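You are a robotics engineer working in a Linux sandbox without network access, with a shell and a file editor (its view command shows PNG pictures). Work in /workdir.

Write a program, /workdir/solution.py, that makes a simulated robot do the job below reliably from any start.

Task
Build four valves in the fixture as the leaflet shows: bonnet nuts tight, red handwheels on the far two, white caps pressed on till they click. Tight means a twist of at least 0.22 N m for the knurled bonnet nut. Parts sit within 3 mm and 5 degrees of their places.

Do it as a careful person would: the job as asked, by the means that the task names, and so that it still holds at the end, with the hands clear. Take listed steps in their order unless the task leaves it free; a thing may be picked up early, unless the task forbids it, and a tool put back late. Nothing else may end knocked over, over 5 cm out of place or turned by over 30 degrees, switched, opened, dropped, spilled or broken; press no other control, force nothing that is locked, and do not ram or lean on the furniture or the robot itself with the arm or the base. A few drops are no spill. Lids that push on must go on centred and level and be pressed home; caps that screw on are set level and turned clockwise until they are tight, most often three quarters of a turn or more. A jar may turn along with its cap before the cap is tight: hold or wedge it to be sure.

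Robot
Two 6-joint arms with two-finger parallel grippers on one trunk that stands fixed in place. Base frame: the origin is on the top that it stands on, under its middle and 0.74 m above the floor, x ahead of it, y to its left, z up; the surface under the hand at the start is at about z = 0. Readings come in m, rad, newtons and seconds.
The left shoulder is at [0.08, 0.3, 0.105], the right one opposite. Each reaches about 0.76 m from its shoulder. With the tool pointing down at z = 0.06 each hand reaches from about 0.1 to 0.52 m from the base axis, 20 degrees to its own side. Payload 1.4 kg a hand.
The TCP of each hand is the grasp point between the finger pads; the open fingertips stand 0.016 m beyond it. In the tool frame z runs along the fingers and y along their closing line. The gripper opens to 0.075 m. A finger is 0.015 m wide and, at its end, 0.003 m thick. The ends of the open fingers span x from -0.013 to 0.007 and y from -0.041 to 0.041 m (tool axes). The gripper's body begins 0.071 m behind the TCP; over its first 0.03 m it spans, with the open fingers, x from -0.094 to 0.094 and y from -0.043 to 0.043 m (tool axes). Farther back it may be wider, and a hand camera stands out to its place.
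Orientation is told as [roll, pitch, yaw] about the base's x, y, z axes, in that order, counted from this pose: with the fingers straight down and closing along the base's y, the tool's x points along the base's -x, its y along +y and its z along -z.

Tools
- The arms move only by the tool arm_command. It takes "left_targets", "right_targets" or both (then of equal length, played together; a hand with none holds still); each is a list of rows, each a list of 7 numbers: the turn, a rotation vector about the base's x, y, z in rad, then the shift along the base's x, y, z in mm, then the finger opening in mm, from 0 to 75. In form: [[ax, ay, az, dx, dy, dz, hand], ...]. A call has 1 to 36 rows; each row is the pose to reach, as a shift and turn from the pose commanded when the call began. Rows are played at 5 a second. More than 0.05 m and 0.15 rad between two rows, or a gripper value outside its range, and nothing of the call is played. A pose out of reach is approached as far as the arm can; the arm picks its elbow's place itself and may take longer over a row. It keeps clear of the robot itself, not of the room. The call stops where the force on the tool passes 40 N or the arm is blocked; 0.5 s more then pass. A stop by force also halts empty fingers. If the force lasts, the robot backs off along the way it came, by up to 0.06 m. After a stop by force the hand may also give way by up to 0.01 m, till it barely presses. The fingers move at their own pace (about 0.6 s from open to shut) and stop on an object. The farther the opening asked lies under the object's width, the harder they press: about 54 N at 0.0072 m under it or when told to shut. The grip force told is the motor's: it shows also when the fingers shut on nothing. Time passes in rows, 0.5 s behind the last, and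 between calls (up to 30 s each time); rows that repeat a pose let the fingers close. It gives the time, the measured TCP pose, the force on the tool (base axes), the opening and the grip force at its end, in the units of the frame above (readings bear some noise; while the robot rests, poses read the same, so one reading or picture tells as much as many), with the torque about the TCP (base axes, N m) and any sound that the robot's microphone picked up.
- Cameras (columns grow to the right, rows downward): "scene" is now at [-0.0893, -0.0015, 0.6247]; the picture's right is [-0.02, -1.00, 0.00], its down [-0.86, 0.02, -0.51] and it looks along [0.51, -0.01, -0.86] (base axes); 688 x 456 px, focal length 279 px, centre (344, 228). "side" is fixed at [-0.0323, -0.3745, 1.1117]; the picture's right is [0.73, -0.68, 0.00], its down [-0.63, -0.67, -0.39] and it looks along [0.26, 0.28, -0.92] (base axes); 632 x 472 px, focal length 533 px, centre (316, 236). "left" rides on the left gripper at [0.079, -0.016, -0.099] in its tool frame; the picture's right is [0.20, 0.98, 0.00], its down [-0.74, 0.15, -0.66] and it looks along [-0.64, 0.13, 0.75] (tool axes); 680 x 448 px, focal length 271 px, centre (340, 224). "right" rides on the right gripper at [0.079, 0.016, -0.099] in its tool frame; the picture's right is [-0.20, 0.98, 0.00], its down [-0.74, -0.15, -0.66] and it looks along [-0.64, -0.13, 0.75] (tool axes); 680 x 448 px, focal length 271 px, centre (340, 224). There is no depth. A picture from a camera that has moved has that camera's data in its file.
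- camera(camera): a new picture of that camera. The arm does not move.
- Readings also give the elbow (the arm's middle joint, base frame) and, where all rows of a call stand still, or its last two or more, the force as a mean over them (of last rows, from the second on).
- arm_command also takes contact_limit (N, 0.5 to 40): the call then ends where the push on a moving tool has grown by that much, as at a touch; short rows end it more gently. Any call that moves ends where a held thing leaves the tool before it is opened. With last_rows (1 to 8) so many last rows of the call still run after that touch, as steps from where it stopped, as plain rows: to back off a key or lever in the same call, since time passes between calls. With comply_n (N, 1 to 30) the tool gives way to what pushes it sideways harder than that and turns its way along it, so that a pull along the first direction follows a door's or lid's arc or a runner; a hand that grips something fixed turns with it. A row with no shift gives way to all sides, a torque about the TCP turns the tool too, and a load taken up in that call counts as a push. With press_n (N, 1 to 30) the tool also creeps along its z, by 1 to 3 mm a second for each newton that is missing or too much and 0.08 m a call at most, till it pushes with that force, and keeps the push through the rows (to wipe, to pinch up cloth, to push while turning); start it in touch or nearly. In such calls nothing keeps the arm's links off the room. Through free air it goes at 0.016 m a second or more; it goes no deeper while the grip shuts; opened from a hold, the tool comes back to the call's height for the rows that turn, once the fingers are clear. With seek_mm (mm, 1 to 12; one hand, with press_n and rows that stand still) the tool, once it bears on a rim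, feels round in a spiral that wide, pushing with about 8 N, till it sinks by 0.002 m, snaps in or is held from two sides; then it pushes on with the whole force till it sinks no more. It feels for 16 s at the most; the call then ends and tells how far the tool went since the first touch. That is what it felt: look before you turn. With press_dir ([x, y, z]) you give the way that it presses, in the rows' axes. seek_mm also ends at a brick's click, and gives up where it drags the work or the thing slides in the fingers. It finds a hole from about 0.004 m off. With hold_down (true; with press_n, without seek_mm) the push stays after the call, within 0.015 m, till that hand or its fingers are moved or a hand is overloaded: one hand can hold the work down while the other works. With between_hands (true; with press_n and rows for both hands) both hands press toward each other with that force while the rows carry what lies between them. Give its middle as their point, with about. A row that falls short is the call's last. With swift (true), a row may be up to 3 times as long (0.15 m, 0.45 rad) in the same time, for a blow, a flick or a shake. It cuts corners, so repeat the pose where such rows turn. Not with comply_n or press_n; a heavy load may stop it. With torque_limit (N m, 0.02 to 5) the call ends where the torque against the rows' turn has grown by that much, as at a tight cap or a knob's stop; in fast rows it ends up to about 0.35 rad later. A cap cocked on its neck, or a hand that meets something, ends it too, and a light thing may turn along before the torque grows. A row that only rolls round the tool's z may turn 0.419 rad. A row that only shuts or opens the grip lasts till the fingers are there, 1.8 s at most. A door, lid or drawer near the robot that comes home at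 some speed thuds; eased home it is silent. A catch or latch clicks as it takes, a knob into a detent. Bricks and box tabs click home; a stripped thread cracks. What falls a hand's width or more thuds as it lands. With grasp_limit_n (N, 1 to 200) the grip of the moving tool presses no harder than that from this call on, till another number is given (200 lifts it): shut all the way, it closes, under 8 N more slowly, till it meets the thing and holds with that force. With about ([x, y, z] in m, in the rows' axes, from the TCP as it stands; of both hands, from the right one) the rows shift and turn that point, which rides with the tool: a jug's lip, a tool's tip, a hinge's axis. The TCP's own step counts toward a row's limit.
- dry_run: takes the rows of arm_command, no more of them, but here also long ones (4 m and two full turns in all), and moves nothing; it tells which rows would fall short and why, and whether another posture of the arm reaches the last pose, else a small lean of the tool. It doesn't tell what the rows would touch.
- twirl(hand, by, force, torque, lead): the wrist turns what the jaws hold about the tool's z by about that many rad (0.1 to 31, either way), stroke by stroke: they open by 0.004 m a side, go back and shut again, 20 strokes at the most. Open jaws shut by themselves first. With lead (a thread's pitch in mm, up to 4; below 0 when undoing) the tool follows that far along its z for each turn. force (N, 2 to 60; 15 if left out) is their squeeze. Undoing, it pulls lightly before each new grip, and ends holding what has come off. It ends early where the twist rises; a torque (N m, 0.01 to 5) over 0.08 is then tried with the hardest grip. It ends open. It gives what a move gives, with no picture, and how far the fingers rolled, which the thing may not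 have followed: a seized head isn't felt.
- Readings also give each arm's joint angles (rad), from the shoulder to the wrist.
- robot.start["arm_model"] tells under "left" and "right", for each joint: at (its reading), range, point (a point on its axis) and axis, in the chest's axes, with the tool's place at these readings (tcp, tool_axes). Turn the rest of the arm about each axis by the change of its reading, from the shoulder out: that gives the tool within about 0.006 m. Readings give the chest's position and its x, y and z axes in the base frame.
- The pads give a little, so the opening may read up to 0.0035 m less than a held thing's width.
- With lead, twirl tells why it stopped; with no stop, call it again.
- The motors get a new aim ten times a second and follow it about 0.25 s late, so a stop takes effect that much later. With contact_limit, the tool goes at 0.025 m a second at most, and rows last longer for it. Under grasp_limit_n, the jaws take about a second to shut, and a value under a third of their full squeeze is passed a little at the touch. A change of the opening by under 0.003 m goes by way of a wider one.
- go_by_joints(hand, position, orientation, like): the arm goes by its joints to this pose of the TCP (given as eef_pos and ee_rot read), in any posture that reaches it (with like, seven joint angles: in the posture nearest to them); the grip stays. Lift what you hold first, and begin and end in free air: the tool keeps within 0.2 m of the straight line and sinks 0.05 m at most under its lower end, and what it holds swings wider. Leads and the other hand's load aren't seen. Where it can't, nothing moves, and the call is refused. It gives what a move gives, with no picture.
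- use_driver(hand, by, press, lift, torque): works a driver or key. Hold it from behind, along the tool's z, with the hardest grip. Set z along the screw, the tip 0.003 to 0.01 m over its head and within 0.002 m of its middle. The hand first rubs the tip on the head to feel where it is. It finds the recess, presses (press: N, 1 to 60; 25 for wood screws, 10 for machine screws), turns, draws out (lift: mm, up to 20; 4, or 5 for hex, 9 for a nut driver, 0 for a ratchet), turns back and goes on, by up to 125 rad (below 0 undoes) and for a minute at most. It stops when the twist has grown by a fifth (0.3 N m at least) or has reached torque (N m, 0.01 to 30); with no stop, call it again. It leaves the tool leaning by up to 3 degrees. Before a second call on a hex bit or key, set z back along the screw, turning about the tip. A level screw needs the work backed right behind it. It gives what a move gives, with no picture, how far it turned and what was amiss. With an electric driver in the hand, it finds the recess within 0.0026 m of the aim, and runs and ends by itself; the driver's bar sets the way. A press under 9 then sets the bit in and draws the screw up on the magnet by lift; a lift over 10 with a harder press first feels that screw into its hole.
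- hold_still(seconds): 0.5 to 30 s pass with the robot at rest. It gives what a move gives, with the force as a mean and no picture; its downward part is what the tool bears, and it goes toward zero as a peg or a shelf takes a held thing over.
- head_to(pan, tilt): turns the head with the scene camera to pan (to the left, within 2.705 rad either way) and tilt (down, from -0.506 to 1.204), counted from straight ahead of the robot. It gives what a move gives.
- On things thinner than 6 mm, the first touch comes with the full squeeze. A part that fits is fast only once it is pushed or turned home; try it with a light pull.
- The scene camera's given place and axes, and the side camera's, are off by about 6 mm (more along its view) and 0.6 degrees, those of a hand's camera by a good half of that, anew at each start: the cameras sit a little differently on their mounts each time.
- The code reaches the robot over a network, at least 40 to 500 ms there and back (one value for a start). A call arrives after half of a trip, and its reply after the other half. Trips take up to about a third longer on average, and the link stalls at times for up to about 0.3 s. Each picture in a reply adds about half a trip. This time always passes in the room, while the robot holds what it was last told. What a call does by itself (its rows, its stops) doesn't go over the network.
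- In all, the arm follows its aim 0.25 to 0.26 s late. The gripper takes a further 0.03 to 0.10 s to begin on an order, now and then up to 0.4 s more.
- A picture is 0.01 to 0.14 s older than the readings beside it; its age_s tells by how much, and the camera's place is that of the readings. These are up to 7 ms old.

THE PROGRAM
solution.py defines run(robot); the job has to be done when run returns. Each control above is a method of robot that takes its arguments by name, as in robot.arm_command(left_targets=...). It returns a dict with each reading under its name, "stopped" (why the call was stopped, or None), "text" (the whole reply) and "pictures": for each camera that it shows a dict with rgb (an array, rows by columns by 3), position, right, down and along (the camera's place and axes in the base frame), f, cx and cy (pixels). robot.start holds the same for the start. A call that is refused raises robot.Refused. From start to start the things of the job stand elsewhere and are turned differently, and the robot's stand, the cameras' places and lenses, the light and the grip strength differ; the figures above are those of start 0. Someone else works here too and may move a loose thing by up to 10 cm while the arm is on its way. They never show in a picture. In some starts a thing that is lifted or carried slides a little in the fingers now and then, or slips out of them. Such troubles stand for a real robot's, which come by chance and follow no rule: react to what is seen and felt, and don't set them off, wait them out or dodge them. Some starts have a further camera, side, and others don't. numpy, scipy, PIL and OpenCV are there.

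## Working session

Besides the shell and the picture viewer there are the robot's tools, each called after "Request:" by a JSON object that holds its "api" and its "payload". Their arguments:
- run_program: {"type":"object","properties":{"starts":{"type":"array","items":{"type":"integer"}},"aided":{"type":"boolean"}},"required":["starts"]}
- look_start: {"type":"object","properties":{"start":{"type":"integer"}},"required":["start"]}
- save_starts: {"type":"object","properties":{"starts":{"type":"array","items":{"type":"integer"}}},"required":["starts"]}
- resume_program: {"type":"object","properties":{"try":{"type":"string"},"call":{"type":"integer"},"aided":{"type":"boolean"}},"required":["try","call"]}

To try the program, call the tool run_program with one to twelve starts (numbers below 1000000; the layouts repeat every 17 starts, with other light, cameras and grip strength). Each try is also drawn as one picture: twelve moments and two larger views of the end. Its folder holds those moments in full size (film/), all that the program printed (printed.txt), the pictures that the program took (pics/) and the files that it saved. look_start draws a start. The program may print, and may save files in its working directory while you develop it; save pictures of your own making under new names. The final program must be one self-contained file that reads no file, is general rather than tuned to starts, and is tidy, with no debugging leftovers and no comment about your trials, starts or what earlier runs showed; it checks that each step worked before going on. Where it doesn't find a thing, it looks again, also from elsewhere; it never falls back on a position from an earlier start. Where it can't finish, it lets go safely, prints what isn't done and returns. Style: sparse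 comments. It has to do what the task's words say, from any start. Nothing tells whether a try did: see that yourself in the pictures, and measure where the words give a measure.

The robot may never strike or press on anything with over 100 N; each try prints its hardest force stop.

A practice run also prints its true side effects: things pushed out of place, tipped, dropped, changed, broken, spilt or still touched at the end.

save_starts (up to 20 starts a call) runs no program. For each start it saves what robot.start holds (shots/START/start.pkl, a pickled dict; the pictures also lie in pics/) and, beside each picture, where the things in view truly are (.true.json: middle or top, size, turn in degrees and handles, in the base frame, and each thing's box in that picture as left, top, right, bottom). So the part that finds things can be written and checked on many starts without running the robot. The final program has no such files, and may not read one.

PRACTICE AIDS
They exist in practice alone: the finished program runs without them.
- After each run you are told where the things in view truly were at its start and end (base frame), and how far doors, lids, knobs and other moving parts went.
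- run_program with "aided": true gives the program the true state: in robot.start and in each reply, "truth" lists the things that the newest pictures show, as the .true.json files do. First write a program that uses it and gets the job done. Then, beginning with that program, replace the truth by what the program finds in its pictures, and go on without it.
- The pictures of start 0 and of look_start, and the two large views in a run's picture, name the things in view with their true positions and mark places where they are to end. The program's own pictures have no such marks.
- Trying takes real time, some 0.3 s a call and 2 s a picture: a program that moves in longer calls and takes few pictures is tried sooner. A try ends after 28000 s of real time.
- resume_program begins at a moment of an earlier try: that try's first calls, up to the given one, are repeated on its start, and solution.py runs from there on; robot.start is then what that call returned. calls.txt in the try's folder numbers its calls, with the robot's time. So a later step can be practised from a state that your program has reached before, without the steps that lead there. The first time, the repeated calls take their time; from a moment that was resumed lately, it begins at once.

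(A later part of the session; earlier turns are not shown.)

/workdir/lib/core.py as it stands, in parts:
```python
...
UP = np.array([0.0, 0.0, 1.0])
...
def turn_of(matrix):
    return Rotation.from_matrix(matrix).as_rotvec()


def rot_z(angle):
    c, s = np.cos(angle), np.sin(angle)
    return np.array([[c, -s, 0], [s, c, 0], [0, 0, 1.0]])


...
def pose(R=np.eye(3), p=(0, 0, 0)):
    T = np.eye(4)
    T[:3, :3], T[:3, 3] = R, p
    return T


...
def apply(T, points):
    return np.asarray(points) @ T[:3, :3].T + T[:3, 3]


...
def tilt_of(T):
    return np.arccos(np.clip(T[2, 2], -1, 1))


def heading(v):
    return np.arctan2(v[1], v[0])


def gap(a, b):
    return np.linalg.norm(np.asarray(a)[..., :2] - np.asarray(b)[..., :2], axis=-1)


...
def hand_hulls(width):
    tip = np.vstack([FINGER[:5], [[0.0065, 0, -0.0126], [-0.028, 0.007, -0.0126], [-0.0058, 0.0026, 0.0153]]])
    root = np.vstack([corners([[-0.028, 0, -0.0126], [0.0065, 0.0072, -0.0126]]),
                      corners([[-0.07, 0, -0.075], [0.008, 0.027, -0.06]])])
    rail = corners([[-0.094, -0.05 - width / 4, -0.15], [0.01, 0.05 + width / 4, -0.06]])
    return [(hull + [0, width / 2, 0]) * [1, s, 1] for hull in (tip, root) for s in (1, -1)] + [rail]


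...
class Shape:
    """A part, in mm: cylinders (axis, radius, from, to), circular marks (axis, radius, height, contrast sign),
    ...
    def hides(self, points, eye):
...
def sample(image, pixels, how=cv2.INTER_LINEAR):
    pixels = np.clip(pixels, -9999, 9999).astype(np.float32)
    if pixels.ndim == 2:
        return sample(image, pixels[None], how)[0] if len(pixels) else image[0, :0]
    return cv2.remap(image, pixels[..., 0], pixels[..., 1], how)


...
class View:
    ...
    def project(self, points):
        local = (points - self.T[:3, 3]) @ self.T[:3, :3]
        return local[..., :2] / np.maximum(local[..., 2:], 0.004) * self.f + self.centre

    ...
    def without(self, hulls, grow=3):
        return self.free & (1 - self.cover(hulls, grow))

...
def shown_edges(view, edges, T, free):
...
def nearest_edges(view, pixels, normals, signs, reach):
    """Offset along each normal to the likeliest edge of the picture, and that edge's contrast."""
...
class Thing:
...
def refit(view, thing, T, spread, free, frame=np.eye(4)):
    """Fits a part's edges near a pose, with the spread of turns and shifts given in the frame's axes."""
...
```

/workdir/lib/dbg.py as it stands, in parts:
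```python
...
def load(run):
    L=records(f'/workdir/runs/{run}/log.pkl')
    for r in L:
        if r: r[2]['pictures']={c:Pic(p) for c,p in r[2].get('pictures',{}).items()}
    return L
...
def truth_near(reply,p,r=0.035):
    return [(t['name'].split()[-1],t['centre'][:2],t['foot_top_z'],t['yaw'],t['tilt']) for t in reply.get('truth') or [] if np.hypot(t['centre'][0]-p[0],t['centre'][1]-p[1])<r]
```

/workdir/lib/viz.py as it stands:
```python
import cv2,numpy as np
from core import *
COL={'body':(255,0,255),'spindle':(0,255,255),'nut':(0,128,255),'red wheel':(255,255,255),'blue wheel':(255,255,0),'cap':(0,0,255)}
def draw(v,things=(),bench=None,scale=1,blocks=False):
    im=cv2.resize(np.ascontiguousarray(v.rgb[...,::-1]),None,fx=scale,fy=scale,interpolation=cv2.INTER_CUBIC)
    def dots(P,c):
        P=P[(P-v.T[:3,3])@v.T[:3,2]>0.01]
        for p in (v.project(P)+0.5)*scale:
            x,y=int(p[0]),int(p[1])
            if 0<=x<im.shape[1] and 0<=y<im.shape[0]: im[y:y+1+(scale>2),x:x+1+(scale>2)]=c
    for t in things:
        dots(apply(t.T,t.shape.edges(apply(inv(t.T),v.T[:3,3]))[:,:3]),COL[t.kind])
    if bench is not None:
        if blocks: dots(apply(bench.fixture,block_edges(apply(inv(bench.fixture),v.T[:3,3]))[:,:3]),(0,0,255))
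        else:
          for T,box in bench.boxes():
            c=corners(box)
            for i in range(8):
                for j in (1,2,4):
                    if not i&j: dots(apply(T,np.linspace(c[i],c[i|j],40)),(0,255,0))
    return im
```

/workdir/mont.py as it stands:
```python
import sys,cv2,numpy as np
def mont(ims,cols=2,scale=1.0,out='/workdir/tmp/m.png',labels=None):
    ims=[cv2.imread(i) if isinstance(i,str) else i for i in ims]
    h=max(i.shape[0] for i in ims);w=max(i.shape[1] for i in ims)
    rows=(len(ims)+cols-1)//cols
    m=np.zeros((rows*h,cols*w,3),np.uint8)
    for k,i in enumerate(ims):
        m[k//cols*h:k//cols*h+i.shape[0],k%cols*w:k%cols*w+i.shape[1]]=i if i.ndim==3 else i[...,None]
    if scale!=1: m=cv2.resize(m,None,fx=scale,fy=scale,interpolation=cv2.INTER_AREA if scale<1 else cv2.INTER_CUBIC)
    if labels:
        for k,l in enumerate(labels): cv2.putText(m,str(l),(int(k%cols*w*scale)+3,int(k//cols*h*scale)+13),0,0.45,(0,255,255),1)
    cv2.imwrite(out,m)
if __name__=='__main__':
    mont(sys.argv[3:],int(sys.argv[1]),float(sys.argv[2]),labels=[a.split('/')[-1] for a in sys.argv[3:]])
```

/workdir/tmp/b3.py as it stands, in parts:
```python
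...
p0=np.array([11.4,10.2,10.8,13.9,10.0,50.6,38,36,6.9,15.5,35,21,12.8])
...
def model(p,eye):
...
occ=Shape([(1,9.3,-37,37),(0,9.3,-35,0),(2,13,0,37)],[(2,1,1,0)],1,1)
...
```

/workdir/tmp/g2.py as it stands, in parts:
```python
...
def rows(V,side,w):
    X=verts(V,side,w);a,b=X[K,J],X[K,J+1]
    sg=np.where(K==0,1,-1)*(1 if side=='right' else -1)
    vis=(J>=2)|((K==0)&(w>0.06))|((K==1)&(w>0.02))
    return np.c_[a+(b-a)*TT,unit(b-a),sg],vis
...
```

View /workdir/tmp/m.png

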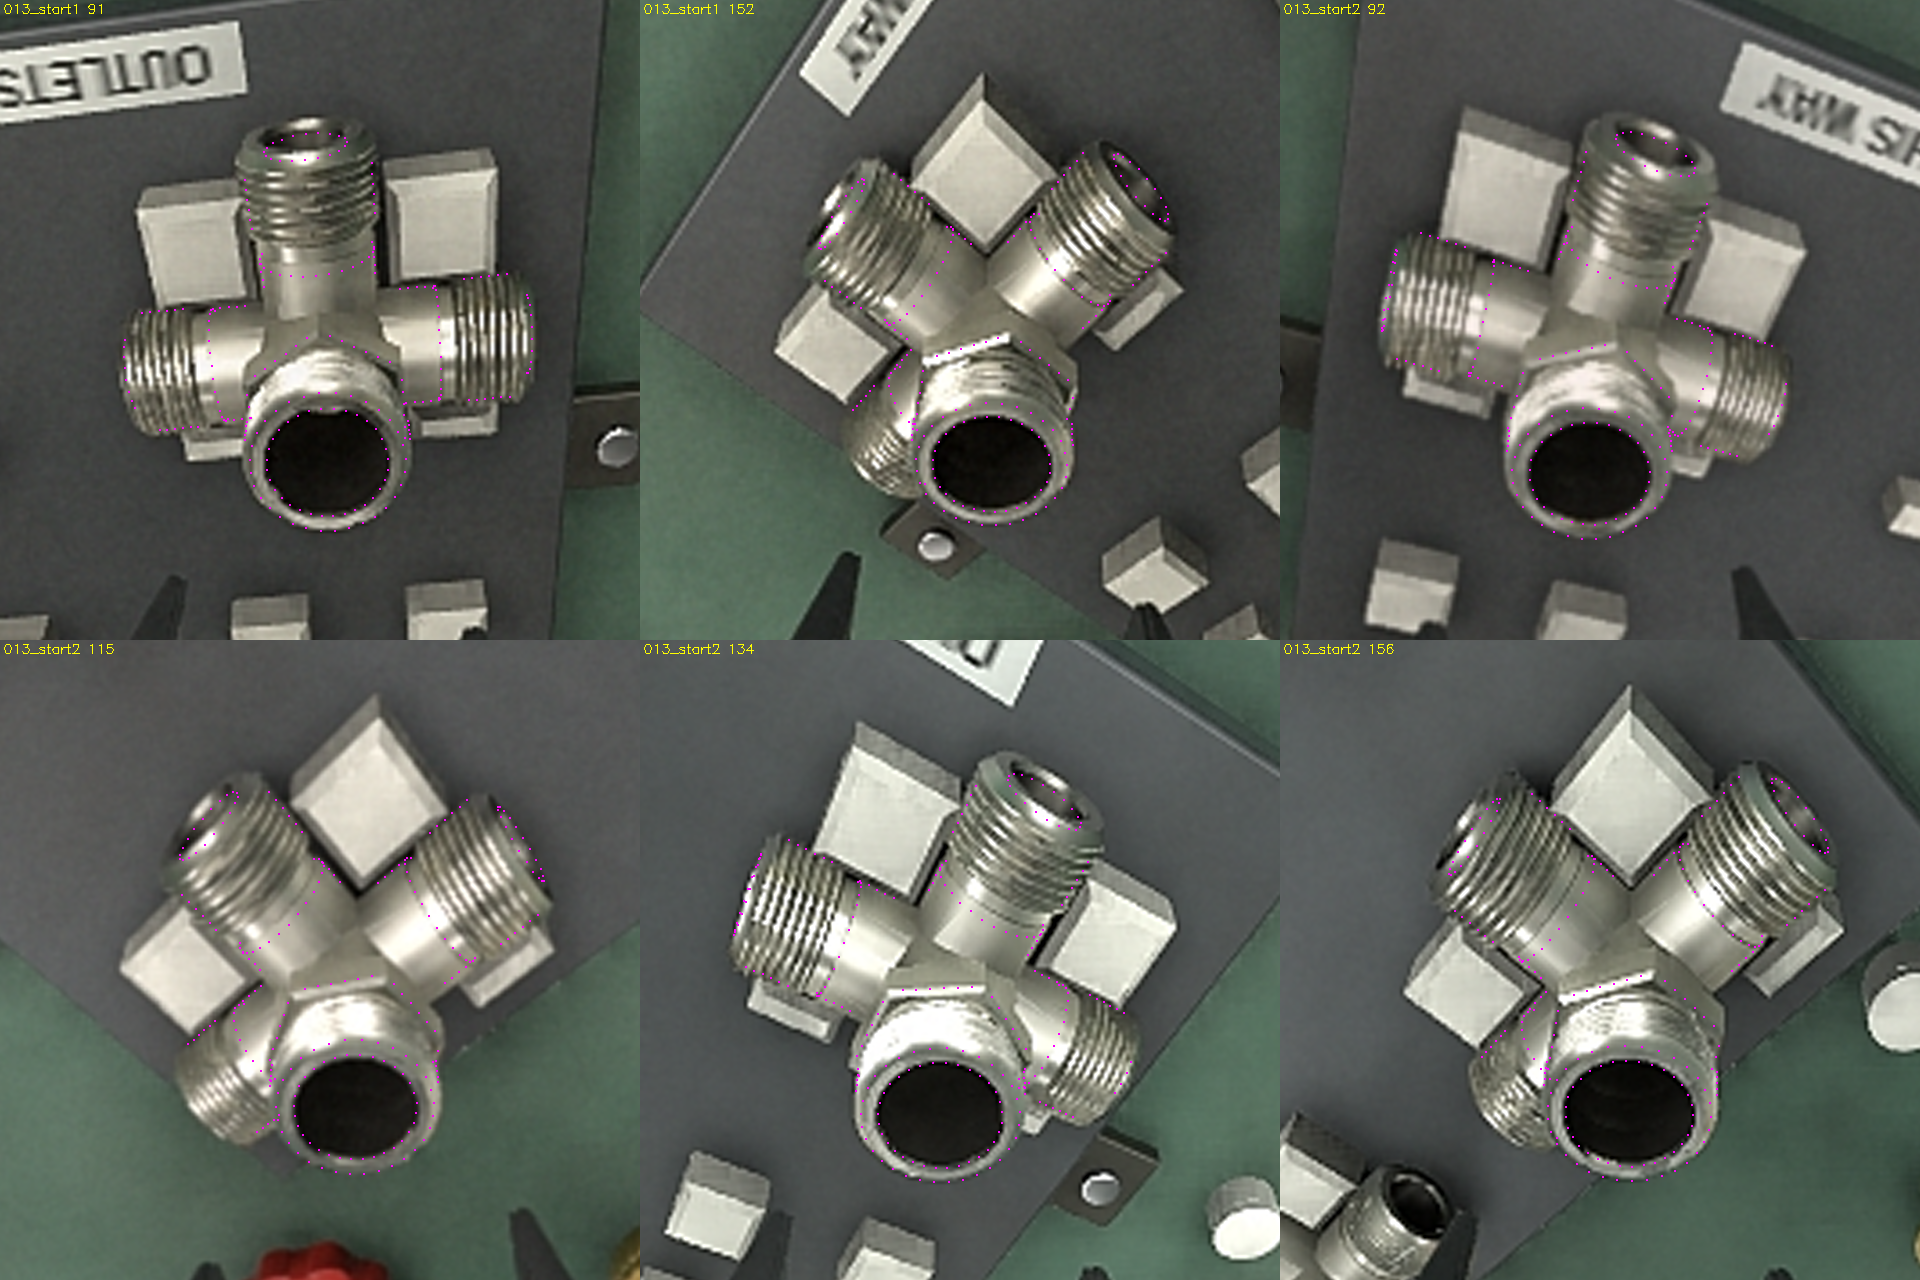

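```bash
cd /workdir && cat > tmp/b4.py <<'E'
import sys; sys.path[:0]=['/workdir/lib','/workdir','/workdir/tmp']
from b3 import *
import b3
spn=SHAPES['spindle']
Vs=[]
for d in D:
    v=View(d['pic']); v.T=d['T']; Vs.append(v)
# scan hex parameters first
def strength(p,grp):
    tot=[]
    for d,v in zip(D,Vs):
        S=d['S']; eye=apply(inv(S),v.T[:3,3]); rows,g=model(p,eye); k=(g==grp)&~occ.hides(rows[:,:3]-UP*0.0114,eye-UP*0.0114)
        _,px,nm,sg=shown_edges(v,lambda e:rows[k],S,v.free)
        gx,gy=(sample(s,px) for s in v.slopes); tot.append((gx*nm[:,:1]+gy*nm[:,1:]).mean(1))
    t=np.concatenate(tot); return np.abs(t).mean(),t.mean()
for zh in np.arange(29,38,0.75):
    print(zh,['%4.0f/%4.0f'%tuple(1000*x for x in strength(np.r_[p0[:9],Rh,zh,p0[11:]],5)) for Rh in (14,14.5,15,15.5,16,16.5,17)])
p=p0.copy(); X=np.zeros((len(D),4)); use=(0,1,2,3,4)
def P(d,x): return d['S']@pose(rot_z(x[3]/50),x[:3]/1000)
for reach in (2.5,2,1.5,1.5,1.5):
    A=[]
    for d,v,x in zip(D,Vs,X):
        S=P(d,x); eye=apply(inv(S),v.T[:3,3]); rows,g=model(p,eye); k=np.isin(g,use)&~occ.hides(rows[:,:3]-UP*0.0114,eye-UP*0.0114)
        _,px,nm,sg=shown_edges(v,lambda e:rows[k],S,np.ones_like(v.free)); 
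        if len(px)!=k.sum(): A.append(None); continue
        off,c=nearest_edges(v,px,nm,sg,reach); A.append((k,px+nm*off[:,None],nm,c**2/(c**2+20**2),eye,g[k]))
    def res(p,x,d,v,a): return ((v.project(apply(P(d,x),model(p,a[4])[0][a[0],:3]))-a[1])*a[2]).sum(1)*a[3]
    n=len(p)
    for it in range(3):
        H=np.diag(np.r_[np.ones(n)/2**2,np.tile([1/1.0,1/1.0,1/0.3**2,1/0.5**2],len(D))]); b=-H@np.r_[p-p0,X.ravel()]; RR=[]
        for i,(d,v,a) in enumerate(zip(D,Vs,A)):
            if a is None: continue
            z=np.r_[p,X[i]]; f=lambda z:res(z[:n],z[n:],d,v,a); r=f(z); J=np.array([(f(z+e*1e-3)-r)/1e-3 for e in np.eye(len(z))]).T
            w=2/(1+(r/0.6)**2)**2; ix=np.r_[np.arange(n),n+4*i+np.arange(4)]; H[np.ix_(ix,ix)]+=J.T@(J*w[:,None]); b[ix]-=J.T@(w*r); RR.append(np.c_[r/np.maximum(a[3],1e-3),a[5],a[3]])
        s=np.linalg.solve(H,b); p+=s[:n]; X+=s[n:].reshape(-1,4)
    RR=np.vstack(RR)
    print(dict(zip(names,p.round(2).tolist())),[round(((np.abs(RR[RR[:,1]==g,0])<0.7)&(RR[RR[:,1]==g,2]>0.1)).mean(),2).item() for g in use])
print(X.mean(0),X.std(0))
print(np.array([apply(inv(d['fixture']),P(d,x)[:3,3])[:2]*1000 for d,x in zip(D,X)]).round(1).tolist())
E
python3 tmp/b4.py
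```

```text
29.0 ['  34/  26', '  33/  16', '  39/  13', '  47/  10', '  54/  10', '  54/  11', '  49/  11']
29.75 ['  40/  31', '  35/  20', '  39/  15', '  46/  12', '  53/  13', '  56/  14', '  52/  15']
30.5 ['  46/  36', '  39/  25', '  40/  18', '  45/  14', '  52/  14', '  57/  17', '  54/  18']
31.25 ['  51/  39', '  46/  31', '  44/  23', '  46/  17', '  52/  16', '  57/  19', '  55/  20']
32.0 ['  54/  36', '  53/  36', '  50/  30', '  49/  22', '  54/  19', '  57/  20', '  56/  21']
32.75 ['  50/  28', '  56/  37', '  55/  36', '  55/  28', '  57/  23', '  58/  22', '  55/  21']
33.5 ['  44/  15', '  53/  32', '  58/  39', '  61/  34', '  63/  29', '  61/  25', '  55/  22']
34.25 ['  46/   5', '  46/  22', '  56/  36', '  64/  37', '  70/  35', '  66/  30', '  57/  25']
35.0 ['  53/   4', '  47/  13', '  50/  27', '  62/  34', '  73/  37', '  71/  35', '  60/  29']
35.75 ['  60/  16', '  54/  12', '  50/  18', '  55/  25', '  70/  33', '  74/  36', '  65/  33']
36.5 ['  66/  36', '  62/  23', '  57/  16', '  55/  16', '  61/  24', '  70/  33', '  68/  36']
37.25 ['  74/  57', '  69/  42', '  64/  23', '  59/  12', '  59/  13', '  62/  23', '  64/  32']
{'h': 11.85, 'r1': 10.56, 'r2': 11.14, 'rn': 13.92, 'rb': 10.1, 'zb': 50.8, 'L': 38.06, 'L2': 36.4, 'rp': 6.96, 'Rh': 15.5, 'zh': 35.0, 'a1': 21.0, 'rtop': 12.8} [0.77, 0.79, 0.66, 0.38, 0.43]
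{'h': 12.17, 'r1': 10.6, 'r2': 11.38, 'rn': 13.92, 'rb': 10.15, 'zb': 50.94, 'L': 38.11, 'L2': 36.72, 'rp': 7.01, 'Rh': 15.5, 'zh': 35.0, 'a1': 21.0, 'rtop': 12.8} [0.78, 0.8, 0.77, 0.5, 0.52]
{'h': 12.35, 'r1': 10.57, 'r2': 11.49, 'rn': 13.92, 'rb': 10.18, 'zb': 51.02, 'L': 38.17, 'L2': 36.9, 'rp': 6.91, 'Rh': 15.5, 'zh': 35.0, 'a1': 21.0, 'rtop': 12.8} [0.78, 0.81, 0.81, 0.57, 0.57]
{'h': 12.4, 'r1': 10.57, 'r2': 11.54, 'rn': 13.92, 'rb': 10.19, 'zb': 51.05, 'L': 38.21, 'L2': 36.98, 'rp': 6.78, 'Rh': 15.5, 'zh': 35.0, 'a1': 21.0, 'rtop': 12.8} [0.78, 0.8, 0.82, 0.59, 0.58]
{'h': 12.42, 'r1': 10.56, 'r2': 11.57, 'rn': 13.93, 'rb': 10.2, 'zb': 51.07, 'L': 38.25, 'L2': 37.04, 'rp': 6.67, 'Rh': 15.5, 'zh': 35.0, 'a1': 21.0, 'rtop': 12.8} [0.78, 0.8, 0.82, 0.6, 0.61]
[ 0.001 -0.003  0.001 -0.001] [0.168 0.153 0.068 0.184]
[[-49.1, 54.3], [-48.2, -53.6], [-48.8, -55.0], [47.9, -55.5], [-49.0, 54.4], [47.2, 56.1], [-48.9, 54.5], [47.1, 55.9], [-48.7, -54.8], [47.6, -55.5], [-48.8, -54.1], [-47.9, 55.1], [47.7, 53.6], [47.8, 53.8], [47.7, -54.4], [-47.9, 55.1], [-48.9, -54.1], [47.6, -54.5], [47.7, 53.8], [-47.2, -56.2], [47.5, -55.5], [-48.4, 53.6], [47.8, 55.6], [-48.2, 53.8], [47.9, 55.5], [-47.0, -55.7]]
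```

```bash
cd /workdir && cat > tmp/b5.py <<'E'
import sys; sys.path[:0]=['/workdir/lib','/workdir','/workdir/tmp']
from dbg import *
from viz import *
import core
D=[d for d in pickle.load(open('tmp/bodies.pkl','rb')) if d['tag']!='mounted']
cyl=[(1, 10.55, -24, 24), (1, 11.5, -38.1, -24), (1, 11.5, 24, 38.1), (0, 10.55, -22.5, 0), (0, 11.5, -36.8, -22.5),(2, 13.9, 0, 37.4), (2, 12.8, 37.4, 38.6),(2,6,-12.4,0)]
variants={'A':Shape(cyl,[(1, 6.7, -38.1, 0), (1, 6.7, 38.1, 0), (0, 6.7, -36.8, 0), (2, 10.2, 38.6, -1), (2, 12.8, 38.6, 0)],34,28),
'B':Shape(cyl,[(1, 6.7, -38.1, 0), (1, 6.7, 38.1, 0), (0, 6.7, -36.8, 0), (2, 10.2, 38.6, -1),(2, 10.2, 38.6, -1)],34,28),
'C':Shape(cyl,[(1, 6.6, -38.1, 1), (1, 6.6, 38.1, -1), (0, 6.6, -36.8, 1), (2, 10.2, 38.6, -1),(2, 10.2, 38.6, -1)],34,28)}
def true_pose(d):
    t=min([t for t in d['truth'] if 'body' in t['name']],key=lambda t:gap(t['centre'],d['P'][:3,3]))
    R=rot_z(np.radians(t['yaw']+90)); return pose(R,np.array(t['centre'])+R@[0.0108,0,-0.0131]),t['tilt']
for d in D:
    if not d['truth']: continue
    v=View(d['pic']); v.T=d['mount']; v.free=v.without(hand_hulls(d['width']),2); v.T=d['T']
    G,tilt=true_pose(d)
    err=lambda T:'%5.1f %5.1f %5.1f|%5.1f %3.1f'%(*((apply(T,UP*.03)-apply(G,UP*.03))*1000),np.degrees(turn_of(T[:3,:3]@G[:3,:3].T)[2]),np.degrees(tilt_of(T)))
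    line=f"{d['run'][-2:]} {d['n']:3d} {d['tag']:5s} t{tilt} old {err(d['P'])}"
    for name,sh in variants.items():
        th=Thing('body',d['P']); th.shape=sh
        P=pose(rot_z(heading(d['P'][:,0])),d['P'][:3,3]+UP*0.001)
        fits=[refit(v,th,P@pose(rot_z(a)),[0.005,0.005,0.05,0.003,0.003,0.0015],v.free) for a in (0,-0.08,0.08,-0.16,0.16)]
        T,s=max(fits,key=lambda f:f[1])
        line+=f"  {name} {err(T)} {s:.2f}"
    print(line)
E
python3 tmp/b5.py
```

```text
t1  77 close t0 old   9.3  -1.6  -3.2| -2.9 0.6  A   4.7  -1.0   1.0| -0.3 0.2 0.65  B   5.7  -1.1  -0.2| -0.5 0.4 0.67  C   5.8  -1.1  -0.3| -0.6 0.4 0.67
t1  80 held  t0 old   6.7  -2.6  -4.0| -3.6 0.5  A   4.9  -1.2  -0.4| -0.5 0.1 0.60  B   4.9  -1.3  -0.6| -0.6 0.2 0.59  C   4.9  -1.3  -0.6| -0.6 0.2 0.60
t1  83 hold  t1 old   2.0   0.1  -0.8| -1.4 4.8  A   4.2   0.1  -0.7| -0.0 0.1 0.65  B   3.3  -0.1   1.2| -0.3 0.2 0.74  C   4.3  -0.0  -1.0| -0.2 0.3 0.69
t1  96 close t0 old   2.9  -0.9  -0.1| -3.3 1.3  A   4.0  -0.7   0.3| -0.5 0.2 0.66  B   4.2  -0.3   0.8| -0.6 0.1 0.78  C   4.2  -0.2   1.0| -0.6 0.1 0.72
t1  99 held  t0 old   2.4  -1.1   0.0| -4.2 1.9  A   3.8  -1.0   0.6| -0.5 0.0 0.70  B   3.9  -0.6   1.2| -0.5 0.2 0.79  C   4.1  -0.3   1.4| -0.4 0.1 0.73
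t1 102 hold  t2 old   2.7  -0.2  -0.1| -3.7 1.6  A   3.2   0.4   0.2| -2.7 0.1 0.58  B   2.6   1.6   1.4| -1.3 0.7 0.77  C   3.6   0.3   0.1| -1.2 0.3 0.73
t2  77 close t0 old -13.8  -1.6   0.7| -0.9 0.9  A -14.0  -0.5   0.9| -0.1 0.1 0.65  B -14.0  -0.5   0.8| -0.1 0.1 0.76  C -14.1  -0.7   1.0| -0.0 0.1 0.75
t2  80 held  t0 old -13.1  -1.3   0.2| -0.2 1.3  A -13.3  -0.5   0.6|  0.2 0.0 0.69  B -13.3  -0.7   0.8|  0.1 0.1 0.74  C -13.3  -0.8   0.9|  0.1 0.1 0.75
t2  83 hold  t2 old -14.3  -1.6  -0.5| -0.1 1.2  A -14.4  -1.0   0.1|  1.8 0.2 0.59  B -14.4  -0.9   0.4|  1.8 0.4 0.69  C -14.5  -1.0   0.4|  1.8 0.4 0.67
t2  97 close t0 old -13.5  -1.1  -0.2|  1.5 0.6  A -14.5  -1.3   0.2| -0.1 0.2 0.69  B -14.3  -1.4   0.5| -0.2 0.1 0.79  C -14.2  -1.4   0.7| -0.2 0.1 0.74
t2 101 held  t0 old -13.6  -0.9  -0.4|  0.4 1.3  A -14.7  -1.6  -0.8|  0.3 0.2 0.74  B -14.5  -1.6  -0.6|  0.1 0.2 0.82  C -14.5  -1.6  -0.5|  0.2 0.2 0.78
t2 104 hold  t2 old -14.7  -0.8   0.8| -0.1 1.0  A -14.0  -1.5  -0.3|  0.6 0.2 0.56  B -13.7  -2.1  -1.1|  0.2 0.2 0.62  C -14.4   0.4   0.2|  0.0 0.2 0.53
t2 121 close t0 old -13.0  -1.3   0.7|  0.4 0.6  A -12.9  -2.4   0.4|  0.3 0.1 0.68  B -13.3  -1.8   1.5|  0.6 0.3 0.81  C -13.4  -1.8   1.7|  0.4 0.3 0.76
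t2 124 held  t0 old -12.7  -1.7  -0.4| -0.2 1.3  A -13.0  -2.2  -0.1|  0.4 0.2 0.70  B -13.3  -1.8   0.6|  0.6 0.3 0.84  C -13.5  -1.7   0.8|  0.4 0.3 0.74
t2 127 hold  t2 old -13.4  -1.2  -1.2| -0.1 0.6  A -13.8  -1.2  -0.3|  0.2 0.2 0.74  B -13.6  -1.7   0.2|  0.4 1.1 0.76  C -14.1  -2.4   0.9| -1.1 0.5 0.71
t2 139 close t0 old  -9.8  -0.7  -2.5| -0.3 1.2  A -10.2  -0.9  -1.9| -1.8 0.2 0.62  B -10.7  -1.0  -1.7| -0.2 0.3 0.70  C -10.1  -0.9  -2.3| -0.7 0.3 0.65
t2 142 held  t0 old -10.2  -0.3  -2.4| -0.5 1.4  A -10.6  -0.7  -2.1| -1.2 0.1 0.65  B -10.4  -0.6  -2.3| -1.2 0.3 0.72  C -10.0  -0.5  -2.6| -2.0 0.2 0.62
t2 145 hold  t1 old -11.1  -3.7  -2.3| -0.8 0.8  A -11.4  -3.4  -1.8| -1.9 0.1 0.60  B -11.4  -3.7  -2.3| -1.4 0.2 0.67  C -11.6  -3.5  -2.1| -0.1 0.3 0.62
t4  79 close t0 old   5.6  -1.5  -4.3|  8.0 0.4  A   2.4  -1.1  -4.7|  2.5 0.1 0.48  B   1.1  -1.6  -1.4|  0.9 0.2 0.64  C   1.1  -1.6  -1.3|  1.0 0.1 0.59
t4  82 held  t0 old   3.0  -2.2  -5.3|  0.6 0.7  A   0.5  -1.6  -2.2|  0.5 0.0 0.55  B   0.3  -1.2  -2.1|  1.0 0.2 0.56  C   0.6  -1.6  -2.4|  0.4 0.2 0.54
t4  85 hold  t2 old   0.3  -5.4  -4.7|  0.4 0.8  A  -2.0  -3.7  -1.8|  0.8 0.2 0.56  B   1.4  -5.4  -4.6|  1.3 0.1 0.53  C  -2.1  -3.6  -1.7|  0.8 0.2 0.58
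t4 102 close t0 old  -2.4  -4.1  -1.3|  8.7 0.3  A  -2.1  -3.9  -0.6|  0.8 0.1 0.68  B  -2.2  -4.1  -0.2|  0.6 0.0 0.72  C  -2.3  -4.2  -0.0|  0.4 0.0 0.70
t4 105 held  t0 old  -5.0  -3.0  -0.7|  9.9 0.2  A  -2.6  -4.6   0.1|  0.3 0.1 0.71  B  -2.7  -4.7   0.2|  0.3 0.1 0.76  C  -2.6  -4.7   0.2|  0.3 0.1 0.72
t4 117 close t0 old  -0.3  -2.0  -2.2|  7.2 0.5  A  -2.9  -4.5  -0.1|  0.6 0.2 0.65  B  -3.0  -4.6   0.2|  0.8 0.1 0.70  C  -3.0  -4.6   0.1|  0.8 0.1 0.67
t4 121 held  t0 old   0.4  -0.6  -2.1|  8.2 0.6  A  -2.8  -4.2  -0.0|  0.7 0.1 0.69  B  -2.9  -4.2   0.1|  0.7 0.1 0.75  C  -2.9  -4.2   0.1|  0.9 0.1 0.67
t4 124 hold  t1 old   1.3  -0.6  -2.4|  7.9 0.6  A  -3.1  -3.2  -0.0|  0.5 0.2 0.63  B  -2.7  -3.3  -0.0| -0.4 0.5 0.68  C  -2.3  -3.0  -0.4| -1.1 0.4 0.55
t4 246 close t0 old  -3.1  -7.3  -0.9| -3.8 0.3  A  -3.2  -7.1   0.7| -0.5 0.2 0.63  B  -3.2  -7.2   0.7| -0.6 0.3 0.69  C  -3.7  -7.1   1.1|  0.2 0.4 0.68
t4 249 held  t0 old  -2.4  -6.9  -1.5|  0.3 0.7  A  -2.6  -7.2  -0.7| -0.7 0.1 0.63  B  -4.6  -7.8   0.7|  0.1 0.3 0.74  C  -2.6  -7.4  -0.7| -1.3 0.2 0.57
t4 252 hold  t1 old  -2.7  -1.3  -1.4|  0.4 0.9  A  -2.7  -1.6  -0.8| -0.6 0.0 0.57  B  -2.1  -1.2  -2.4| -0.9 0.2 0.57  C  -1.7  -0.7  -2.8|  1.0 0.2 0.57
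t4 271 close t0 old  -9.9   2.3   0.2|  2.1 0.4  A  -9.9   3.8   0.9|  4.1 0.2 0.50  B  -9.9   3.9   0.7|  4.4 0.1 0.54  C  -9.9   0.9   2.1|  2.0 0.1 0.52
t4 275 held  t0 old  -9.7   2.5  -0.9|  2.7 0.4  A  -9.8   4.3  -0.2|  4.8 0.3 0.55  B  -9.3   4.0  -0.5| -0.3 0.3 0.53  C -11.0   2.3   0.0|  3.6 0.1 0.41
t4 278 hold  t2 old   0.2  -5.6  -3.5|  1.6 1.1  A   0.0  -5.6  -1.6|  2.6 0.1 0.59  B   0.6  -7.1  -2.4|  3.3 0.1 0.58  C   0.5  -6.8  -2.2|  3.3 0.1 0.54
t5  77 close t0 old   6.6   5.2  -3.2| -0.0 1.2  A   6.4   6.8  -1.1| -0.2 0.1 0.68  B   6.3   7.2  -0.6| -0.2 0.3 0.77  C   6.3   7.2  -0.6| -0.1 0.3 0.78
t5  80 held  t0 old   7.1   5.0  -3.8| -0.1 1.6  A   7.1   6.6  -2.0| -0.3 0.1 0.63  B   7.1   7.0  -1.4| -0.5 0.3 0.76  C   7.1   7.1  -1.4| -0.5 0.3 0.73
t5  83 hold  t1 old   8.2  10.7  -2.7| -0.4 0.6  A   8.2   9.8  -1.6|  0.4 0.1 0.61  B   8.0  10.4  -2.7|  0.3 0.1 0.68  C   8.1  10.2  -2.5| -0.5 0.1 0.71
t5 108 close t0 old   3.3   4.7  -2.6| -7.6 0.9  A   5.7   6.2  -1.0| -0.1 0.2 0.66  B   5.6   6.3  -0.9| -0.2 0.5 0.73  C   5.6   6.2  -0.9|  0.3 0.4 0.70
t5 111 held  t0 old   2.2   5.1  -4.2| -7.1 1.7  A   5.4   6.2  -3.4|  0.4 0.1 0.55  B   5.4   6.2  -3.4|  0.4 0.2 0.62  C   5.4   6.2  -3.4|  0.4 0.2 0.59
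t5 114 hold  t2 old  11.6  10.3  -3.0| -7.0 0.6  A   7.6   7.6  -0.0| -1.3 0.2 0.61  B   7.6   7.8  -0.5| -1.6 0.1 0.62  C  10.1   9.1  -1.7|-15.2 0.2 0.56
t5 236 hold  t2 old  11.8   5.0  -4.6| -7.0 0.6  A   7.2   5.9  -1.9| -1.3 0.2 0.53  B   7.5   5.7  -2.7| -1.5 0.3 0.58  C   7.3   5.7  -2.5| -1.4 0.3 0.52
t5 248 close t0 old   9.2   4.5  -3.5| -0.2 1.2  A   8.6   4.9  -2.2| -2.1 0.2 0.69  B   7.6   6.6  -0.6| -0.3 0.4 0.67  C   8.4   5.3  -1.9| -2.1 0.3 0.67
t5 251 held  t1 old   9.2   3.3  -4.5| -0.7 1.6  A   8.5   4.1  -3.0| -2.2 0.0 0.63  B   8.4   4.3  -2.7| -2.3 0.2 0.66  C   8.2   4.8  -2.4|  1.2 0.3 0.62
t5 254 hold  t1 old  10.5  10.3  -2.6| -0.5 1.3  A   9.1   9.1  -1.3|  0.4 0.2 0.53  B  10.2  10.0  -2.5|  0.3 0.3 0.69  C  10.1   9.9  -2.4|  0.4 0.3 0.69
t5 268 close t0 old   8.2   8.8  -1.7|  0.8 0.4  A   8.3   8.6  -1.1|  1.3 0.1 0.56  B   8.7   8.7  -1.8|  0.7 0.2 0.69  C   8.7   8.8  -1.9|  0.9 0.2 0.69
t5 271 held  t0 old   9.9   8.1  -1.8|  0.1 0.6  A   8.8   7.7  -0.6|  1.1 0.0 0.62  B   9.3   8.2  -1.7|  1.1 0.2 0.67  C   9.1   8.2  -1.6|  0.4 0.2 0.60
t5 274 hold  t1 old   8.4  10.3  -2.5| -0.0 2.3  A   8.8   7.4  -1.1| -1.4 0.1 0.56  B   8.1   9.7  -2.9|  0.7 0.1 0.63  C   8.1   9.7  -2.8|  0.9 0.0 0.63
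t5 289 close t0 old  11.6   7.1  -3.7| -4.1 0.4  A   7.9   7.2  -0.1|  0.1 0.3 0.69  B   8.0   7.2  -0.2| -0.0 0.4 0.76  C   7.9   7.2  -0.1|  0.2 0.4 0.78
t5 292 held  t0 old  12.4   8.0  -4.8| -3.4 0.8  A   7.8   8.5  -0.8|  0.5 0.2 0.67  B   8.4   8.6  -2.4|  0.8 0.2 0.50  C   8.3   8.6  -2.4|  0.7 0.2 0.48
t5 295 hold  t1 old  13.1   7.1  -4.5| -3.1 1.5  A   8.5   7.8  -0.8| -0.4 0.1 0.60  B   8.9   7.9  -1.7|  0.1 0.0 0.64  C   8.8   7.9  -1.7| -0.1 0.1 0.67
t6  77 close t0 old  -3.3   4.6   0.7| -0.9 1.3  A  -3.0   5.3   1.0| -0.2 0.3 0.76  B  -2.8   5.2   1.4| -0.0 0.4 0.80  C  -2.8   5.0   1.5| -0.1 0.3 0.80
t6  80 held  t0 old  -2.9   5.7   0.3| -0.8 1.8  A  -2.4   6.1   1.0|  0.1 0.1 0.76  B  -2.4   6.0   1.2|  0.2 0.1 0.86  C  -2.3   5.9   1.3|  0.2 0.0 0.85
t6  83 hold  t1 old  -2.8   4.7  -0.5|  2.4 1.3  A  -2.4   4.3  -0.1|  0.2 0.2 0.74  B  -2.5   4.0   0.6|  0.4 0.7 0.73  C  -2.6   3.9   0.8|  0.1 0.6 0.68
t6  85 hold  t1 old  -2.4   4.1   0.4|  0.3 0.8  A  -2.0   3.6   0.3| -0.7 0.2 0.78  B  -2.0   3.4   0.9| -0.4 0.7 0.79  C  -2.2   3.3   1.2| -0.7 0.6 0.77
t6  93 inspect t0 old  -2.7   4.3   0.1| -0.3 0.4  A  -2.1   4.4   1.0|  0.1 0.0 0.73  B  -2.3   4.4   1.4|  0.2 0.1 0.80  C  -2.3   4.4   1.5|  0.5 0.1 0.78
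t6  98 close t0 old  -2.8   2.0  -3.1| -0.1 1.1  A  -3.4   2.8  -1.8|  2.0 0.0 0.66  B  -3.9   3.4  -0.9|  0.0 0.2 0.76  C  -3.9   3.4  -0.9| -0.3 0.2 0.76
t6 101 held  t0 old  -2.5   1.5  -2.5|  0.1 1.7  A  -3.4   2.8  -0.6|  0.0 0.0 0.77  B  -3.4   2.9  -0.5|  0.0 0.2 0.79  C  -3.4   2.9  -0.5|  0.0 0.1 0.77
t6 104 hold  t2 old  -2.5   6.4  -2.7| -0.5 1.0  A  -2.3   5.4  -1.5| -1.0 0.2 0.66  B  -2.5   6.0  -2.7| -0.9 0.2 0.66  C  -2.3   5.7  -2.3| -1.3 0.2 0.71
t6 106 hold  t1 old  -2.1   6.2  -2.9| -0.1 0.8  A  -1.8   5.2  -1.9| -0.3 0.1 0.60  B  -0.8   3.0   0.3| -1.6 0.2 0.71  C  -2.0   5.6  -2.6| -0.4 0.1 0.69
t6 115 inspect t0 old  -3.0   6.4  -2.9| -0.1 0.8  A  -2.8   5.9  -2.0|  0.1 0.0 0.75  B  -2.7   5.4  -1.2|  0.2 0.2 0.84  C  -2.6   5.3  -1.0|  0.2 0.2 0.86
t6 121 close t0 old   3.6  -0.5  -6.1|  5.6 1.1  A   2.2  -0.6  -5.3| -3.7 0.3 0.55  B  -1.3   2.9  -0.4| -0.3 0.3 0.73  C  -1.0   2.7  -1.0| -0.4 0.4 0.71
t6 124 held  t0 old   5.8  -0.8  -7.3|  5.6 1.6  A   5.1  -1.7  -6.4|  0.8 0.0 0.53  B   2.1   0.3  -3.6| -3.1 0.3 0.63  C   4.0  -0.8  -5.4| -4.5 0.2 0.55
t6 127 hold  t1 old   4.9   8.3  -8.0|  5.5 2.1  A   5.8   7.8  -6.9|  5.7 0.1 0.55  B   4.1   7.6  -6.5|  5.0 0.1 0.57  C   4.0   6.8  -6.2|  0.7 0.2 0.54
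t6 129 hold  t1 old   5.4   7.7  -7.3|  6.0 0.9  A   4.2   6.7  -5.2| -2.5 0.1 0.56  B   4.6   6.5  -6.3| -2.8 0.2 0.56  C   3.2   6.7  -5.5|  4.0 0.1 0.52
t6 139 inspect t0 old  -2.1   4.0  -0.4| -0.9 0.4  A  -1.7   4.3   0.5|  0.1 0.1 0.74  B  -2.1   4.1   1.5|  0.2 0.2 0.82  C  -2.2   4.0   1.6|  0.1 0.1 0.74
t6 144 close t0 old  -0.8   9.4  -4.8| -4.3 0.1  A  -2.4   5.7  -1.3|  0.4 0.3 0.63  B  -2.3   5.8  -1.5|  0.4 0.4 0.71  C  -2.3   5.8  -1.4|  0.4 0.4 0.72
t6 147 held  t0 old  -1.0  10.8  -5.9| -2.6 0.6  A  -1.7   7.2  -4.7| -0.3 0.1 0.61  B  -2.2   6.0  -1.5| -0.5 0.5 0.79  C  -2.2   5.9  -1.4| -0.5 0.5 0.77
t6 150 hold  t1 old  -5.2  -2.7  -8.0| -2.6 0.3  A  -5.5  -3.1  -8.0|  1.7 0.1 0.55  B  -3.1   1.3  -3.9|  0.7 0.2 0.72  C  -3.3   0.7  -4.4| -0.3 0.2 0.72
t6 152 hold  t2 old  -5.2  -2.5  -8.2| -2.0 0.5  A  -4.6  -0.9  -6.1|  7.1 0.1 0.55  B  -3.3   1.1  -4.3|  1.2 0.2 0.67  C  -2.8   1.9  -3.6| -0.3 0.3 0.77
t6 163 inspect t0 old  -2.7   2.9  -2.8| -0.6 1.5  A  -2.5   3.2  -1.6| -0.8 0.1 0.66  B  -0.8   5.2   1.7| -0.9 0.2 0.72  C  -1.9   3.8  -0.5| -0.9 0.2 0.75
```

```bash
cd /workdir && cat > tmp/moves.py <<'E'
# lists truth changes: moves.py run a b
import sys; sys.path[:0]=['/workdir/lib']
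from dbg import *
run=sys.argv[1]; a,b=map(int,sys.argv[2:4]); c=tuple(map(float,sys.argv[4].split(',')))
L=load(run); last=None
for n in range(a,min(b,len(L))):
    if L[n] and L[n][0]=='camera':
        t=truth_near(L[n][2],c,0.06)
        if t!=last and t: print(n,t); last=t
E
python3 tmp/moves.py 013_start2 640 712 0.274,0.105; python3 tmp/moves.py 013_start4 630 1400 0.37,0.305 | cut -c1-330 | tail -12;  grep -E "GO|SCREW|NOT SEATED|TROUBLE|>>|SEARCH" runs/013_start4/trace.txt | tail -22 | cut -c1-150
```

```text
641 [('body', [0.262, 0.105], [0.014, 0.065], -91.0, 0), ('spindle', [0.273, 0.105], [0.043, 0.107], 153.0, 0), ('nut', [0.274, 0.105], [0.057, 0.075], 139.0, 0)]
644 [('body', [0.262, 0.105], [0.014, 0.065], -91.0, 0), ('spindle', [0.273, 0.105], [0.043, 0.107], 153.0, 0), ('handwheel', [0.274, 0.104], [0.12, 0.135], -96.0, 0), ('nut', [0.274, 0.105], [0.057, 0.075], 139.0, 0)]
655 [('body', [0.262, 0.105], [0.014, 0.065], -91.0, 0), ('spindle', [0.273, 0.105], [0.043, 0.107], 153.0, 0), ('handwheel', [0.273, 0.105], [0.083, 0.097], -96.0, 0), ('nut', [0.274, 0.105], [0.057, 0.075], 139.0, 0)]
710 [('body', [0.262, 0.105], [0.014, 0.065], -91.0, 0), ('spindle', [0.273, 0.105], [0.043, 0.107], 153.0, 0), ('handwheel', [0.273, 0.105], [0.083, 0.097], -96.0, 0), ('nut', [0.274, 0.105], [0.057, 0.075], 139.0, 0), ('cap', [0.274, 0.103], [0.12, 0.134], -92.0, 1)]
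644 [('body', [0.358, 0.304], [0.014, 0.065], -91.0, 0), ('spindle', [0.37, 0.304], [0.043, 0.107], -108.0, 0), ('nut', [0.37, 0.304], [0.063, 0.081], -177.0, 0)]
684 [('body', [0.358, 0.305], [0.014, 0.065], -91.0, 0), ('spindle', [0.37, 0.305], [0.043, 0.107], -104.0, 0), ('nut', [0.37, 0.305], [0.057, 0.075], -14.0, 0)]
1281 [('body', [0.358, 0.305], [0.014, 0.065], -91.0, 0), ('handwheel', [0.372, 0.303], [0.118, 0.132], 125.0, 1), ('spindle', [0.37, 0.305], [0.043, 0.107], -104.0, 0), ('nut', [0.37, 0.305], [0.057, 0.075], -14.0, 0)]
1294 [('body', [0.358, 0.305], [0.014, 0.065], -91.0, 0), ('handwheel', [0.37, 0.305], [0.083, 0.097], 125.0, 0), ('spindle', [0.37, 0.305], [0.043, 0.107], -104.0, 0), ('nut', [0.37, 0.305], [0.057, 0.075], -14.0, 0)]
1183 GO right nut [161.3 -3.8 9.0]
1201 GO right nut [162.2 -4.6 9.0]
1218 GO right nut [161.6 -4.2 9.0]
1235 GO right nut [161.7 -4.2 9.0]
1252 GO right nut [163.2 -4.0 9.0]
1268 GO left red wheel [442.1 170.6 8.2]
1294 GO left blue wheel [453.5 73.8 8.3]
1315 GO left blue wheel [254.0 -262.7 8.1]
1333 GO left blue wheel [260.9 34.5 7.0]
1354 GO left cap [493.4 412.8 8.1]
1374    >> arm_command ['heard: snap']
1375    >> arm_command ['heard: pop']
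1377 GO left cap [282.7 427.9 7.5]
1397    >> arm_command ['heard: snap']
1400 GO left cap [293.9 481.2 8.6]
1411 TROUBLE the way is out of reach
1421 GO left cap [160.1 436.6 8.5]
1433 TROUBLE the way is out of reach
1444 GO left cap [321.3 39.1 7.2]
1463 TROUBLE the cap does not click
1472 GO left cap [240.3 58.5 7.2]
1493 TROUBLE the cap does not click
```

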